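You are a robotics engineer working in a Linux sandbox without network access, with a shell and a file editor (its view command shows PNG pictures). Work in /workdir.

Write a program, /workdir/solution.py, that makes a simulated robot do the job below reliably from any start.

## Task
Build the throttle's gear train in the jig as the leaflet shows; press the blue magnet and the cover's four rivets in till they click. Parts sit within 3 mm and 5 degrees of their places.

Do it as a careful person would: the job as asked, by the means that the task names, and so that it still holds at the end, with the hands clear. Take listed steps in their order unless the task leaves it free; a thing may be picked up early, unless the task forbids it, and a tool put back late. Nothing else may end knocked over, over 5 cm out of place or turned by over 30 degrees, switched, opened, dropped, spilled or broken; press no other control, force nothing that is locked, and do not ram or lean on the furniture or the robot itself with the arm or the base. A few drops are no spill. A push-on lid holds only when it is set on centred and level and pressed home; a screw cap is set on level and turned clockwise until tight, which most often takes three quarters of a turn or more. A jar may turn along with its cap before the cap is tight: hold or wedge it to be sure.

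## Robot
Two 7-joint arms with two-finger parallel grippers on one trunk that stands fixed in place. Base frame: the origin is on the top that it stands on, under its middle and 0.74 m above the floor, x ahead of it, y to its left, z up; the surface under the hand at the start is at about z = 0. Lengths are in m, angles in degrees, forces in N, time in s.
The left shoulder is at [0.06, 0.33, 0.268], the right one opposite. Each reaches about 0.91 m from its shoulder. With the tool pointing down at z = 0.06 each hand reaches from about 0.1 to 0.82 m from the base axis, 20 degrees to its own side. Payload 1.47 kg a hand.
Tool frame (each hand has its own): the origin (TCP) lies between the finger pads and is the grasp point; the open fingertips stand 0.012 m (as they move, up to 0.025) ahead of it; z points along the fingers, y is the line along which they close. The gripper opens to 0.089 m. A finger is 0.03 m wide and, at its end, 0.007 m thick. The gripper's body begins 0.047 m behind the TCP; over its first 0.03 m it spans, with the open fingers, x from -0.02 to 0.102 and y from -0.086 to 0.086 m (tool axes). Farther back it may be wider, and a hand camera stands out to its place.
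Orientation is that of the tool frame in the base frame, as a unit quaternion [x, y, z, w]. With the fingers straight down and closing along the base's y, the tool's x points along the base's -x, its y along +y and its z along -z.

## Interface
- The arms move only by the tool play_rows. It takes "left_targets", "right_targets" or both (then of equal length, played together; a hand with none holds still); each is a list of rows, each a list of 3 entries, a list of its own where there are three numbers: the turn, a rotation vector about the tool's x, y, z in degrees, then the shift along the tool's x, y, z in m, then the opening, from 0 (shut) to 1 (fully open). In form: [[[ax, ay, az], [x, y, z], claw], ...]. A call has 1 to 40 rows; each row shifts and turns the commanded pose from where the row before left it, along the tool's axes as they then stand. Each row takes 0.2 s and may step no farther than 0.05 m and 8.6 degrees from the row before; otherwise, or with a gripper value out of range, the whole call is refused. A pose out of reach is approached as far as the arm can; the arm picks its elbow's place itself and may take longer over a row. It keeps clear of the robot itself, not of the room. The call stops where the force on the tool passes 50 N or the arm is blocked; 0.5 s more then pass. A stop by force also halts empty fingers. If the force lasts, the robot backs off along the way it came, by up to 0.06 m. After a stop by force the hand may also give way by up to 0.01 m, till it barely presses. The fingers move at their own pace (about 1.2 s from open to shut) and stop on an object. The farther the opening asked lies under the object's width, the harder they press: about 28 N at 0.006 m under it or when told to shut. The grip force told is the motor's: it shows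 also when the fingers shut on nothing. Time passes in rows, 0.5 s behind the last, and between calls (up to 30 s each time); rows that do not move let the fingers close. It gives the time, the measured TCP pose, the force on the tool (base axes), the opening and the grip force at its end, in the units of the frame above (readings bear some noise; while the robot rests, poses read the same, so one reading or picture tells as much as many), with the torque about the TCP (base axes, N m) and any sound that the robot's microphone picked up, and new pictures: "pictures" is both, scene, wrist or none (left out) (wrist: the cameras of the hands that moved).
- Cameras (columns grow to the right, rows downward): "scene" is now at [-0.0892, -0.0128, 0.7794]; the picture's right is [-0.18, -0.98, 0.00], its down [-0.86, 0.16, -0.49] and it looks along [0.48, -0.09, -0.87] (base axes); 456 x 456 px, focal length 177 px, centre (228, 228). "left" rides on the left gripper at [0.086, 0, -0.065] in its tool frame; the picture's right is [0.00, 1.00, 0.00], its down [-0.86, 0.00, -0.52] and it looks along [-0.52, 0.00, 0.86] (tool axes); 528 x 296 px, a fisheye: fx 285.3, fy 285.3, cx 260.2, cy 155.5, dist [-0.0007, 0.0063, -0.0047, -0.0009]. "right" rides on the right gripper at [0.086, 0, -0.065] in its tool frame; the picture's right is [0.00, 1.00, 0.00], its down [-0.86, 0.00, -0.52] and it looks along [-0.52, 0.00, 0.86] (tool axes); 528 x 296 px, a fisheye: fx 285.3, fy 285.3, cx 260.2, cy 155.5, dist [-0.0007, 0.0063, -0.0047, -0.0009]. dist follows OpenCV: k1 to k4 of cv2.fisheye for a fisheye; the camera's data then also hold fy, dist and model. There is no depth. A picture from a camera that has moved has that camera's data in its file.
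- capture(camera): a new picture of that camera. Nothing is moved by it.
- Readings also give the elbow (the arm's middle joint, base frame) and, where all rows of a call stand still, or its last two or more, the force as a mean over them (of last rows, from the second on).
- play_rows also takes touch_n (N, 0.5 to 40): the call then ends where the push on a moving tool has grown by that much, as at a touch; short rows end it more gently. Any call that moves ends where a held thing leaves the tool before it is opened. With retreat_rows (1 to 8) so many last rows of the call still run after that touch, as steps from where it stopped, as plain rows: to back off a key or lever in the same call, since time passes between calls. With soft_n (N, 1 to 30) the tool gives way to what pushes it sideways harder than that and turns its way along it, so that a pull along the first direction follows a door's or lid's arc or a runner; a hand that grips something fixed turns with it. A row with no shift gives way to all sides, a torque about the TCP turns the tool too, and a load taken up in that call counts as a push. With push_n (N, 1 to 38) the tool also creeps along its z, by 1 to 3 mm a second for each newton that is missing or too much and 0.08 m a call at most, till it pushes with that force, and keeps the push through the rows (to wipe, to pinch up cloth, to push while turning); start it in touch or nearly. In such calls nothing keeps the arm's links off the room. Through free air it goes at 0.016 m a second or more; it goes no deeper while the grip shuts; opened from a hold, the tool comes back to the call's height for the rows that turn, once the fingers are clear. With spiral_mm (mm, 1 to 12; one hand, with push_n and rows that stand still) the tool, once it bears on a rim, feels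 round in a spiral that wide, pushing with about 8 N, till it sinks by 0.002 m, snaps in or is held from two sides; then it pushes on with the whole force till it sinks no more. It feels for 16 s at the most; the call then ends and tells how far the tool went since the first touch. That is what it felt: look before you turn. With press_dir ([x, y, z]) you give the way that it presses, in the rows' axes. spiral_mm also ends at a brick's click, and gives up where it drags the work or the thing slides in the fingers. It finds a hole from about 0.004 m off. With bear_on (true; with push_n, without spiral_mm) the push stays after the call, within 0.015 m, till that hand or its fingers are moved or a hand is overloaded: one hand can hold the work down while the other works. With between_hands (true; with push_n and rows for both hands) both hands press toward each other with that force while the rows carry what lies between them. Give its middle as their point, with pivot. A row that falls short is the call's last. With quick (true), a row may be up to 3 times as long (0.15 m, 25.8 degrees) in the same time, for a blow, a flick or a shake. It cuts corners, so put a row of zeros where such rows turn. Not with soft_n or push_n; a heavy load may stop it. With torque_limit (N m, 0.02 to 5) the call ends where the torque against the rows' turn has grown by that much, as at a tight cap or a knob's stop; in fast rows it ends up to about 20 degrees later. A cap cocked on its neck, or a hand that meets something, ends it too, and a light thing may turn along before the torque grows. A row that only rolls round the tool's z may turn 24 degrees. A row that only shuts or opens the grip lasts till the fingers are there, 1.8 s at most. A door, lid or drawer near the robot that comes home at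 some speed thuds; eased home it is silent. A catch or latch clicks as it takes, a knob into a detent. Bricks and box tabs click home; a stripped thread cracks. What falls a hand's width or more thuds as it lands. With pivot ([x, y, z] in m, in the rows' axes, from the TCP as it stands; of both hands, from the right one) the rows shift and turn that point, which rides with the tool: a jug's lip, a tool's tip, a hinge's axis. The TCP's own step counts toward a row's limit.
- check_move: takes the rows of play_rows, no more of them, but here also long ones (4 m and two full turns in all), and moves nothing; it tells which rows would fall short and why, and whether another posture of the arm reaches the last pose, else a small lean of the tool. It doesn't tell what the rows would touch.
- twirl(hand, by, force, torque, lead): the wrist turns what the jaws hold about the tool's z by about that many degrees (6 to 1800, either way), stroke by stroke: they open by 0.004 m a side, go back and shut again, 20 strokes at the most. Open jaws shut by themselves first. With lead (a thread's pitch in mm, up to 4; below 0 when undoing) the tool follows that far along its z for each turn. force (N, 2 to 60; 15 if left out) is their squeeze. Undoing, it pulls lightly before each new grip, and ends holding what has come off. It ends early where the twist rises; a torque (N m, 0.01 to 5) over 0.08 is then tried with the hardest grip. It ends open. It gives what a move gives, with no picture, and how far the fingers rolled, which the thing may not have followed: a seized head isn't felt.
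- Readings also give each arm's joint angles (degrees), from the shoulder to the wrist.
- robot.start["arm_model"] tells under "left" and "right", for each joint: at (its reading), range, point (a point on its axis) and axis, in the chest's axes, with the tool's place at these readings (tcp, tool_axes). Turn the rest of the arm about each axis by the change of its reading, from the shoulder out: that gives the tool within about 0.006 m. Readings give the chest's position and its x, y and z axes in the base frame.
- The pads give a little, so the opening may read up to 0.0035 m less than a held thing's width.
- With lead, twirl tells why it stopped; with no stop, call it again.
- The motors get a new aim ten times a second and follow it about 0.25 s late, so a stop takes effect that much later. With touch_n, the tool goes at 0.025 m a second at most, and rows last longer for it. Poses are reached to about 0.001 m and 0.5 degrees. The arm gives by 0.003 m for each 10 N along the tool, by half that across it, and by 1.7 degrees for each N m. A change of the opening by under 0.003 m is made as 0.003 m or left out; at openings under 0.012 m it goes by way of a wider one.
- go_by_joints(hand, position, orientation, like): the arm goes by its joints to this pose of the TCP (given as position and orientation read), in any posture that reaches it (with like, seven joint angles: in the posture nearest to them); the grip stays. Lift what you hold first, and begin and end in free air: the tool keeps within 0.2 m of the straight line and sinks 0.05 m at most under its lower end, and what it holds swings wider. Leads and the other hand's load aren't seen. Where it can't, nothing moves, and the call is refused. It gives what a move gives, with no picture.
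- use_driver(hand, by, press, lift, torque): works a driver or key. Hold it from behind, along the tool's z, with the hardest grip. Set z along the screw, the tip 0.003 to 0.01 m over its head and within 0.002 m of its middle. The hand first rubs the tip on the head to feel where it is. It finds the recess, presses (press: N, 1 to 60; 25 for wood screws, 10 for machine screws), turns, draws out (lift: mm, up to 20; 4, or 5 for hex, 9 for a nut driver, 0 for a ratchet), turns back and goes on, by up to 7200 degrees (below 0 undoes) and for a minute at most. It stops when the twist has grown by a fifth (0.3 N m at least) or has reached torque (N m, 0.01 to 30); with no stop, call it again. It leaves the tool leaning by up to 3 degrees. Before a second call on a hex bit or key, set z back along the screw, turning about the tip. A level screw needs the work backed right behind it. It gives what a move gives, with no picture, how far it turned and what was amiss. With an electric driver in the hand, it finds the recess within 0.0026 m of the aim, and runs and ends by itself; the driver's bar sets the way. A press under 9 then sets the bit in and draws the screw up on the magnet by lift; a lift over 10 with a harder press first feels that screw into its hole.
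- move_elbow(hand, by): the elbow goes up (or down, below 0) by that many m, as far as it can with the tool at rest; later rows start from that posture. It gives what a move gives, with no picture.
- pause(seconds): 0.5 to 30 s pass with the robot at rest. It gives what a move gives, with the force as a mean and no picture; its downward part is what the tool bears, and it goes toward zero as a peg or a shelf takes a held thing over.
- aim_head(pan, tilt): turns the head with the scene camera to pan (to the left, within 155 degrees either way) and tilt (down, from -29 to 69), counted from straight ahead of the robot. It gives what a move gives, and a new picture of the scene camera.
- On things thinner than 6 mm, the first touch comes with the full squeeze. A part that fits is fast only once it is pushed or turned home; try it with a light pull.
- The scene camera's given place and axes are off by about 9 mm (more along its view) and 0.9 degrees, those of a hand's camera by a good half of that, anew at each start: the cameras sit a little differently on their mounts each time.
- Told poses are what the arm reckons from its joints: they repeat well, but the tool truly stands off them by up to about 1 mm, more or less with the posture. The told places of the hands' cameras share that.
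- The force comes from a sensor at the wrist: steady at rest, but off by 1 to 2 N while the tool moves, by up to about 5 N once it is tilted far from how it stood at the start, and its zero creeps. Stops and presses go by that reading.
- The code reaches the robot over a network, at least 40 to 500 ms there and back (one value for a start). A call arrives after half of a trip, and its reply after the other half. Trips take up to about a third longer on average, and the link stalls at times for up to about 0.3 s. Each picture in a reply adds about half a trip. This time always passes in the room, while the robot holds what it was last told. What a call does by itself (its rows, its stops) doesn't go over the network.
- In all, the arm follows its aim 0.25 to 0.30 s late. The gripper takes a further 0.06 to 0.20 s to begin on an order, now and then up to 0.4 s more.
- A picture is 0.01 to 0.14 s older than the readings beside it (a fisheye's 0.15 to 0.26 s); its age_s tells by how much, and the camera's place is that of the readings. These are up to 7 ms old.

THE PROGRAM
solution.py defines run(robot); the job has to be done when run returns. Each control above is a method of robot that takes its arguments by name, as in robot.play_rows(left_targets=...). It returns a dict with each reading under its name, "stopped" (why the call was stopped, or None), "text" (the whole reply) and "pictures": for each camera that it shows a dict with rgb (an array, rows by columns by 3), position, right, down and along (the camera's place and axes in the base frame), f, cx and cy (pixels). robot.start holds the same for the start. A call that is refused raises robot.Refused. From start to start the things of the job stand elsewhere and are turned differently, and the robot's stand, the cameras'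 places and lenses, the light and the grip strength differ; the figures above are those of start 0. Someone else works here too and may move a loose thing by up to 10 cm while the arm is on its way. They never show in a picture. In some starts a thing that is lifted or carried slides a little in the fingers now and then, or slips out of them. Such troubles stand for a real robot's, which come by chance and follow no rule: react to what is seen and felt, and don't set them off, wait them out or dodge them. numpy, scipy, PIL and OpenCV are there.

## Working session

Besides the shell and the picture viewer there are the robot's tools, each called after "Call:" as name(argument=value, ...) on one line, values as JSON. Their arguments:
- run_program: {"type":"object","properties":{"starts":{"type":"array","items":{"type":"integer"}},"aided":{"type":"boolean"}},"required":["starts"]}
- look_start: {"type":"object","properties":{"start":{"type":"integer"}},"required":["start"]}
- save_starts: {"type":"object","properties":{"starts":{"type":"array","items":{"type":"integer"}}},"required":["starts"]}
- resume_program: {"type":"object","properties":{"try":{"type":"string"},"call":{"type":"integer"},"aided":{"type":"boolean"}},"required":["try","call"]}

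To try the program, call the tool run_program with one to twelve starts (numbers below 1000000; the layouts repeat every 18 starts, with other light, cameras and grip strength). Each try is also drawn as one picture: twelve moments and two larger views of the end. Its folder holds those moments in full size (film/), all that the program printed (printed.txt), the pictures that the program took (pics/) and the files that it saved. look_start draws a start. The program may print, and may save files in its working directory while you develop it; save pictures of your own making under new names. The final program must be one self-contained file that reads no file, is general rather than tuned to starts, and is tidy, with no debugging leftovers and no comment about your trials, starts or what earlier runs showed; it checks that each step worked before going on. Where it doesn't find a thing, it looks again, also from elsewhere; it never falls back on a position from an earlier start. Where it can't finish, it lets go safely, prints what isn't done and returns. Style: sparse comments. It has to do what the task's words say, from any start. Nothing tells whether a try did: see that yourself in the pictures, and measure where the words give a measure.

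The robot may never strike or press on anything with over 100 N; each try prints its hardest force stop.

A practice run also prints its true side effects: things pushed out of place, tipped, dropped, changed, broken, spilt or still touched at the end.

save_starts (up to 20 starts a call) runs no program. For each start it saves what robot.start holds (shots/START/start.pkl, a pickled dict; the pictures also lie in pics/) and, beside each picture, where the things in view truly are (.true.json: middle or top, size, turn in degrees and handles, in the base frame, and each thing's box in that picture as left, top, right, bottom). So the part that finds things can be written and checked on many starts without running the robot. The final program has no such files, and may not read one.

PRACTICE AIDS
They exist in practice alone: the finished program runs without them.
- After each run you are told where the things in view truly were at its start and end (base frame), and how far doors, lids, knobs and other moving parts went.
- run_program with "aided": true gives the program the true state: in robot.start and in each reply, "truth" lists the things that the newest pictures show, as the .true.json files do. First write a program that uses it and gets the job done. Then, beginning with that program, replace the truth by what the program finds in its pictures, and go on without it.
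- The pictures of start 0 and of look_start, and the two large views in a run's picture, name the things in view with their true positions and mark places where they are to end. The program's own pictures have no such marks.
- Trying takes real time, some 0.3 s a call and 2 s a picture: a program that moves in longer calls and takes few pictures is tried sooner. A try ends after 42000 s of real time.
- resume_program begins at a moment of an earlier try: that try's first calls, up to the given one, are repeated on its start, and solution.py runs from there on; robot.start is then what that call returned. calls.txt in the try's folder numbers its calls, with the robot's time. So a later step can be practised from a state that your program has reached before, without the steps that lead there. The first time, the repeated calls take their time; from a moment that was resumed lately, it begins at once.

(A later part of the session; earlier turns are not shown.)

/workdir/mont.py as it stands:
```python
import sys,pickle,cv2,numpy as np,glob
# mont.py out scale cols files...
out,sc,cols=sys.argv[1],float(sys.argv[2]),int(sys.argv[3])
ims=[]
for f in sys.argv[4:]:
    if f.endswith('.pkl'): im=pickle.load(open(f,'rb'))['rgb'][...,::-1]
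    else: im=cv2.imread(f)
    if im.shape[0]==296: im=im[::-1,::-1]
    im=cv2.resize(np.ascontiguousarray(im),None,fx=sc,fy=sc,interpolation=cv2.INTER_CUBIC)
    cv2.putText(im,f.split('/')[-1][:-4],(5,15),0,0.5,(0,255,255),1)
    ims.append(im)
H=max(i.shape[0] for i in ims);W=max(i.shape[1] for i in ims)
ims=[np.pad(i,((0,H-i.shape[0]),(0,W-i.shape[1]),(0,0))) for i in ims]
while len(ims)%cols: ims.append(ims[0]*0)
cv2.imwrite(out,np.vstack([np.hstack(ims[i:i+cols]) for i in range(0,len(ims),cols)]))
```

Call:
run_program(starts=[6], aided=true)

```text
start 6: the program ran to its end; ended at 92 s after 67 calls; force stops 1, the hardest at 52 N; side effects: none; picture: runs/004_start6/film.png
truly, at the start (base frame, m): drive motor middle [0.304, 0.415, 0.032], turned 172.0 degrees; idler axle middle [0.4, 0.345, 0.029], turned -90.0 degrees; coil spring middle [0.321, 0.266, 0.006], turned -63.0 degrees; throttle gear middle [0.231, 0.226, 0.008], turned 176.0 degrees; idler gear middle [0.184, 0.094, 0.014], turned -130.0 degrees; gear cover middle [0.397, -0.183, 0.035], turned -70.0 degrees; magnet rotor middle [0.35, 0.127, 0.007], turned -92.0 degrees; push rivet middle [0.389, 0.177, 0.007], turned 165.0 degrees; push rivet middle [0.24, -0.348, 0.007], turned -145.0 degrees; push rivet middle [0.246, 0.027, 0.007], turned 30.0 degrees; push rivet middle [0.328, -0.296, 0.007], turned -129.0 degrees; gear train leaflet middle [0.641, 0.115, 0.133], turned -101.0 degrees
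truly, at the end (base frame, m): drive motor middle [0.304, 0.415, 0.032], turned 172.0 degrees; idler axle middle [0.4, 0.345, 0.029], turned -90.0 degrees; coil spring middle [0.321, 0.266, 0.006], turned -63.0 degrees; throttle gear middle [0.231, 0.226, 0.008], turned 176.0 degrees; idler gear middle [0.184, 0.094, 0.014], turned -130.0 degrees; gear cover middle [0.397, -0.183, 0.035], turned -70.0 degrees; magnet rotor middle [0.35, 0.127, 0.007], turned -92.0 degrees; push rivet middle [0.389, 0.177, 0.007], turned 165.0 degrees; push rivet middle [0.24, -0.348, 0.007], turned -145.0 degrees; push rivet middle [0.246, 0.027, 0.007], turned 30.0 degrees; push rivet middle [0.328, -0.296, 0.007], turned -129.0 degrees; gear train leaflet middle [0.641, 0.115, 0.133], turned -101.0 degrees
0.5, 163.9, -79.5, 111.2, -175.4] t 60.6
move left [0.3088 0.4109 0.1788] err mm [-1.2  0.7 -0.4] deg 0.11 F [-0.2, 0.2, 0.0] J [57.4, -102.7, -54.6, 157.4, -62.5, 106.1, -173.1] t 62.0
move left [0.4347 0.3249 0.0843] err mm [0.7 0.9 0.2] deg 0.48 F [0.5, -0.1, 0.0] J [120.0, -72.1, -90.8, 114.1, -61.5, 111.0, -155.5] t 63.8
move left [0.3992 0.3455 0.106 ] err mm [ 0.1 -1.1 -0.1] deg 0.71 F [0.1, 0.2, -0.2] J [69.3, -93.4, -77.4, 156.5, -83.6, 83.2, -164.1] t 66.1
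move left [0.3993 0.3444 0.1759] err mm [0.1 0.6 0.3] deg 0.28 F [0.1, -0.2, -0.2] J [73.0, -91.2, -63.3, 151.8, -71.1, 88.4, -163.2] t 67.5
move left [0.3557 0.2459 0.0452] err mm [-0.3 -0.  -0.4] deg 0.23 F [0.2, -0.2, 0.2] J [123.0, -70.5, -94.6, 128.7, -57.9, 99.0, -142.1] t 69.5
move left [0.3202 0.2665 0.0669] err mm [-0.6 -0.9  0.1] deg 0.15 F [0.2, 0.0, -0.2] J [65.7, -85.6, -82.0, 173.3, -88.9, 73.5, -149.6] t 71.8
move left [0.3196 0.2656 0.137 ] err mm [ 0.5  0.8 -0.3] deg 0.38 F [0.3, 0.3, -0.1] J [68.7, -89.7, -61.8, 169.6, -69.8, 81.4, -150.1] t 73.2
move left [0.2657 0.2059 0.0486] err mm [-0.2  0.1  0.3] deg 0.38 F [0.0, -0.6, 0.2] J [122.5, -62.4, -92.4, 142.9, -50.1, 87.7, -133.7] t 75.2
move left [0.2302 0.2265 0.0703] err mm [ 4.7 -3.2 -3.1] deg 7.01 F [0.1, 0.3, -0.1] J [73.6, -89.9, -72.8, 181.3, -78.3, 83.8, -135.0] t 77.6
move left [0.2349 0.2233 0.1372] err mm [ 0.1 -0.1  0.1] deg 0.11 F [0.1, 0.0, -0.1] J [82.6, -94.5, -50.7, 174.4, -57.1, 92.6, -132.5] t 79.1
move left [0.2187 0.0739 0.0588] err mm [0.3 0.5 0.5] deg 0.39 F [0.1, -0.6, 0.5] J [149.8, -63.9, -95.2, 133.6, -44.2, 82.1, -118.6] t 81.7
move left [0.1832 0.0945 0.0805] err mm [ 0.2 -0.7  0. ] deg 0.08 F [-0.3, 0.3, -0.1] J [119.1, -60.3, -63.7, 172.0, -76.7, 62.7, -91.2] t 84.8
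move left [0.1834 0.0938 0.1505] err mm [-0.2 -0.5 -0.3] deg 0.16 F [-0.1, 0.0, -0.1] J [118.4, -68.9, -47.7, 167.5, -60.3, 75.1, -97.3] t 86.2
STOP stopped in row 6 (left hand): the force on the tool passed its limit at 52 N (the readings are from after the stop); the commanded pose is now the measured one
move left [0.3807 0.1012 0.087 ] err mm [-49.7  -2.7  16.3] deg 6.41 F [-0.9, 0.3, 0.8] J [144.7, -62.0, -90.1, 122.4, -47.9, 93.2, -140.0] t 88.2
move left [0.3272 0.1461 0.0963] err mm [-0.9 -0.1  0.3] deg 0.81 F [0.0, 0.2, 0.0] J [100.4, -71.8, -75.0, 162.6, -82.1, 66.3, -132.5] t 90.5
move left [0.3263 0.146  0.1666] err mm [ 0.1  0.2 -0.4] deg 0.11 F [0.4, 0.2, -0.1] J [100.1, -74.1, -59.8, 158.4, -67.4, 74.5, -136.1] t 92.0
```

```bash
cd /workdir; R=runs/004_start6; head -22 $R/printed.txt | cut -c1-170; python3 mont.py v/a.png 1.8 2 $R/x_jig_0[0-5].pkl; python3 mont.py v/b.png 1.8 2 $R/x_jig_0[6-9].pkl $R/x_jig_10.pkl;python3 mont.py v/c.png 1.8 2 $R/x_cover* $R/x_rack* $R/x_rivet*; python3 mont.py v/d.png 1.2 3 $R/x_drive* $R/x_idler* $R/x_coil* $R/x_thr* $R/x_mag*
```

```text
move left [0.3  0.42 0.3 ] err mm [ 0.1 -0.7  0.7] deg 0.16 F [0.1, 0.0, -0.1] J [48.3, -66.9, -37.8, 138.6, -35.1, 100.8, -156.2] t 2.5
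move right [0.39   0.035  0.2201] err mm [-0.2  0.3  1.1] deg 0.24 F [-0.1, 0.2, 0.0] J [40.2, 24.3, -2.4, 86.4, 19.7, 94.5, -144.9] t 4.9
move right [0.3901 0.035  0.1401] err mm [ 0.7 -0.5  0. ] deg 0.15 F [-0.5, 0.3, 0.2] J [39.9, 28.2, -1.3, 93.8, 19.4, 83.3, -148.0] t 6.5
move right [0.338  0.035  0.1678] err mm [-0.5 -0.2  0.3] deg 0.28 F [0.2, 0.1, -0.2] J [51.8, 1.9, 1.0, 125.1, -0.4, 53.0, -127.0] t 8.4
move right [0.2894 0.035  0.1592] err mm [-0.   0.6 -0.1] deg 0.24 F [-0.2, 0.2, 0.0] J [55.3, -7.3, 10.6, 141.2, -34.2, 40.3, -88.6] t 10.3
move right [0.3415 0.0265 0.1678] err mm [ 0.7 -0.1 -0.8] deg 0.57 F [0.1, 0.4, 0.1] J [54.0, 1.5, -2.5, 125.7, 0.5, 53.1, -173.3] t 13.6
move right [0.35   0.023  0.1678] err mm [-0.7  0.   0.5] deg 0.44 F [-0.3, 0.5, -0.5] J [-26.8, 64.7, 100.9, 120.0, -62.8, 86.2, -175.6] t 17.9
move right [ 0.35   -0.0256  0.1592] err mm [-0.9  6.   0.7] deg 3.25 F [0.1, 0.2, -0.2] J [-38.3, 117.5, 116.1, 140.2, -92.4, 105.4, -175.2] t 20.6
move right [0.3622 0.0228 0.1764] err mm [-13.2 -41.1 -16.5] deg 49.75 F [0.1, 0.6, -0.2] J [-39.7, 114.1, 114.5, 139.9, -90.7, 102.1, -175.5] t 21.9
move right [0.37   0.0697 0.1501] err mm [-0.  -0.9 -0.4] deg 0.21 F [-0.2, 0.1, -0.2] J [12.9, 78.5, 95.2, 69.8, -65.6, 126.6, -149.9] t 24.7
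move right [0.3378 0.0472 0.1764] err mm [ 0.2  0.2 -0.2] deg 0.18 F [0.2, 0.4, -0.1] J [-20.3, 69.7, 102.9, 116.5, -66.3, 91.9, -36.0] t 28.6
move right [0.35   0.0522 0.1764] err mm [ 0.1 -0.  -0.3] deg 0.23 F [-0.5, 0.3, -0.3] J [-20.4, 64.1, 99.4, 114.5, -62.8, 87.3, 5.3] t 30.9
move right [ 0.3  -0.2   0.25] err mm [ 0.  -0.6  0.4] deg 0.34 F [-0.2, 0.1, -0.2] J [-56.6, 93.3, 135.1, 140.6, -53.9, 119.3, -87.4] t 34.4
move right [ 0.4371 -0.183   0.1351] err mm [0.1 0.5 1.4] deg 0.27 F [-0.2, 0.2, -0.2] J [-42.3, 97.3, 108.8, 102.7, -61.9, 123.1, -107.0] t 36.7
move right [ 0.3444 -0.183   0.1291] err mm [ 1.1 -0.4 -0.6] deg 0.19 F [-0.2, 0.4, -0.2] J [-69.0, 99.3, 113.4, 162.2, -90.9, 106.2, -91.7] t 40.0
move right [ 0.3849 -0.2163  0.1368] err mm [-1.   1.3  0.5] deg 0.30 F [-0.4, 0.0, -0.2] J [-68.1, 117.7, 116.9, 147.5, -84.8, 117.6, -175.6] t 43.1
move right [ 0.3101 -0.19    0.0901] err mm [ 0.7 -1.6 -0.9] deg 0.27 F [0.3, 0.2, -0.1] J [-61.8, 93.2, 97.6, 133.4, -56.3, 106.0, -102.0] t 46.1
move right [ 0.2475 -0.19    0.0975] err mm [ 5.3 -0.3 -1.3] deg 3.66 F [0.3, 0.0, -0.1] J [-117.0, 50.3, 148.3, 177.7, -44.1, 47.3, -110.1] t 49.6
move right [ 0.3626 -0.296   0.0392] err mm [-1.9 -0.2  1.1] deg 0.59 F [0.0, 0.1, 0.2] J [-72.0, 21.3, 75.6, 144.2, -23.5, 53.9, -155.5] t 52.4
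move right [ 0.3 -0.3  0.3] err mm [ 1.1 -1.4  0.1] deg 0.34 F [-0.1, 0.5, -0.3] J [-124.3, 58.3, 150.4, 141.7, -24.6, 92.7, -142.2] t 55.5
move left [0.3387 0.3949 0.0894] err mm [-0.7  0.1 -0.3] deg 0.43 F [0.2, -0.5, 0.3] J [91.9, -46.7, -87.8, 138.2, -50.6, 91.1, -169.9] t 57.5
move left [0.3032 0.4155 0.1111] err mm [ 5.6 -4.6 -2.3] deg 6.21 F [0.2, 0.1, -0.3] J [52.4, -115.6, -70.5, 163.9, -79.5, 111.2, -175.4] t 60.6
```

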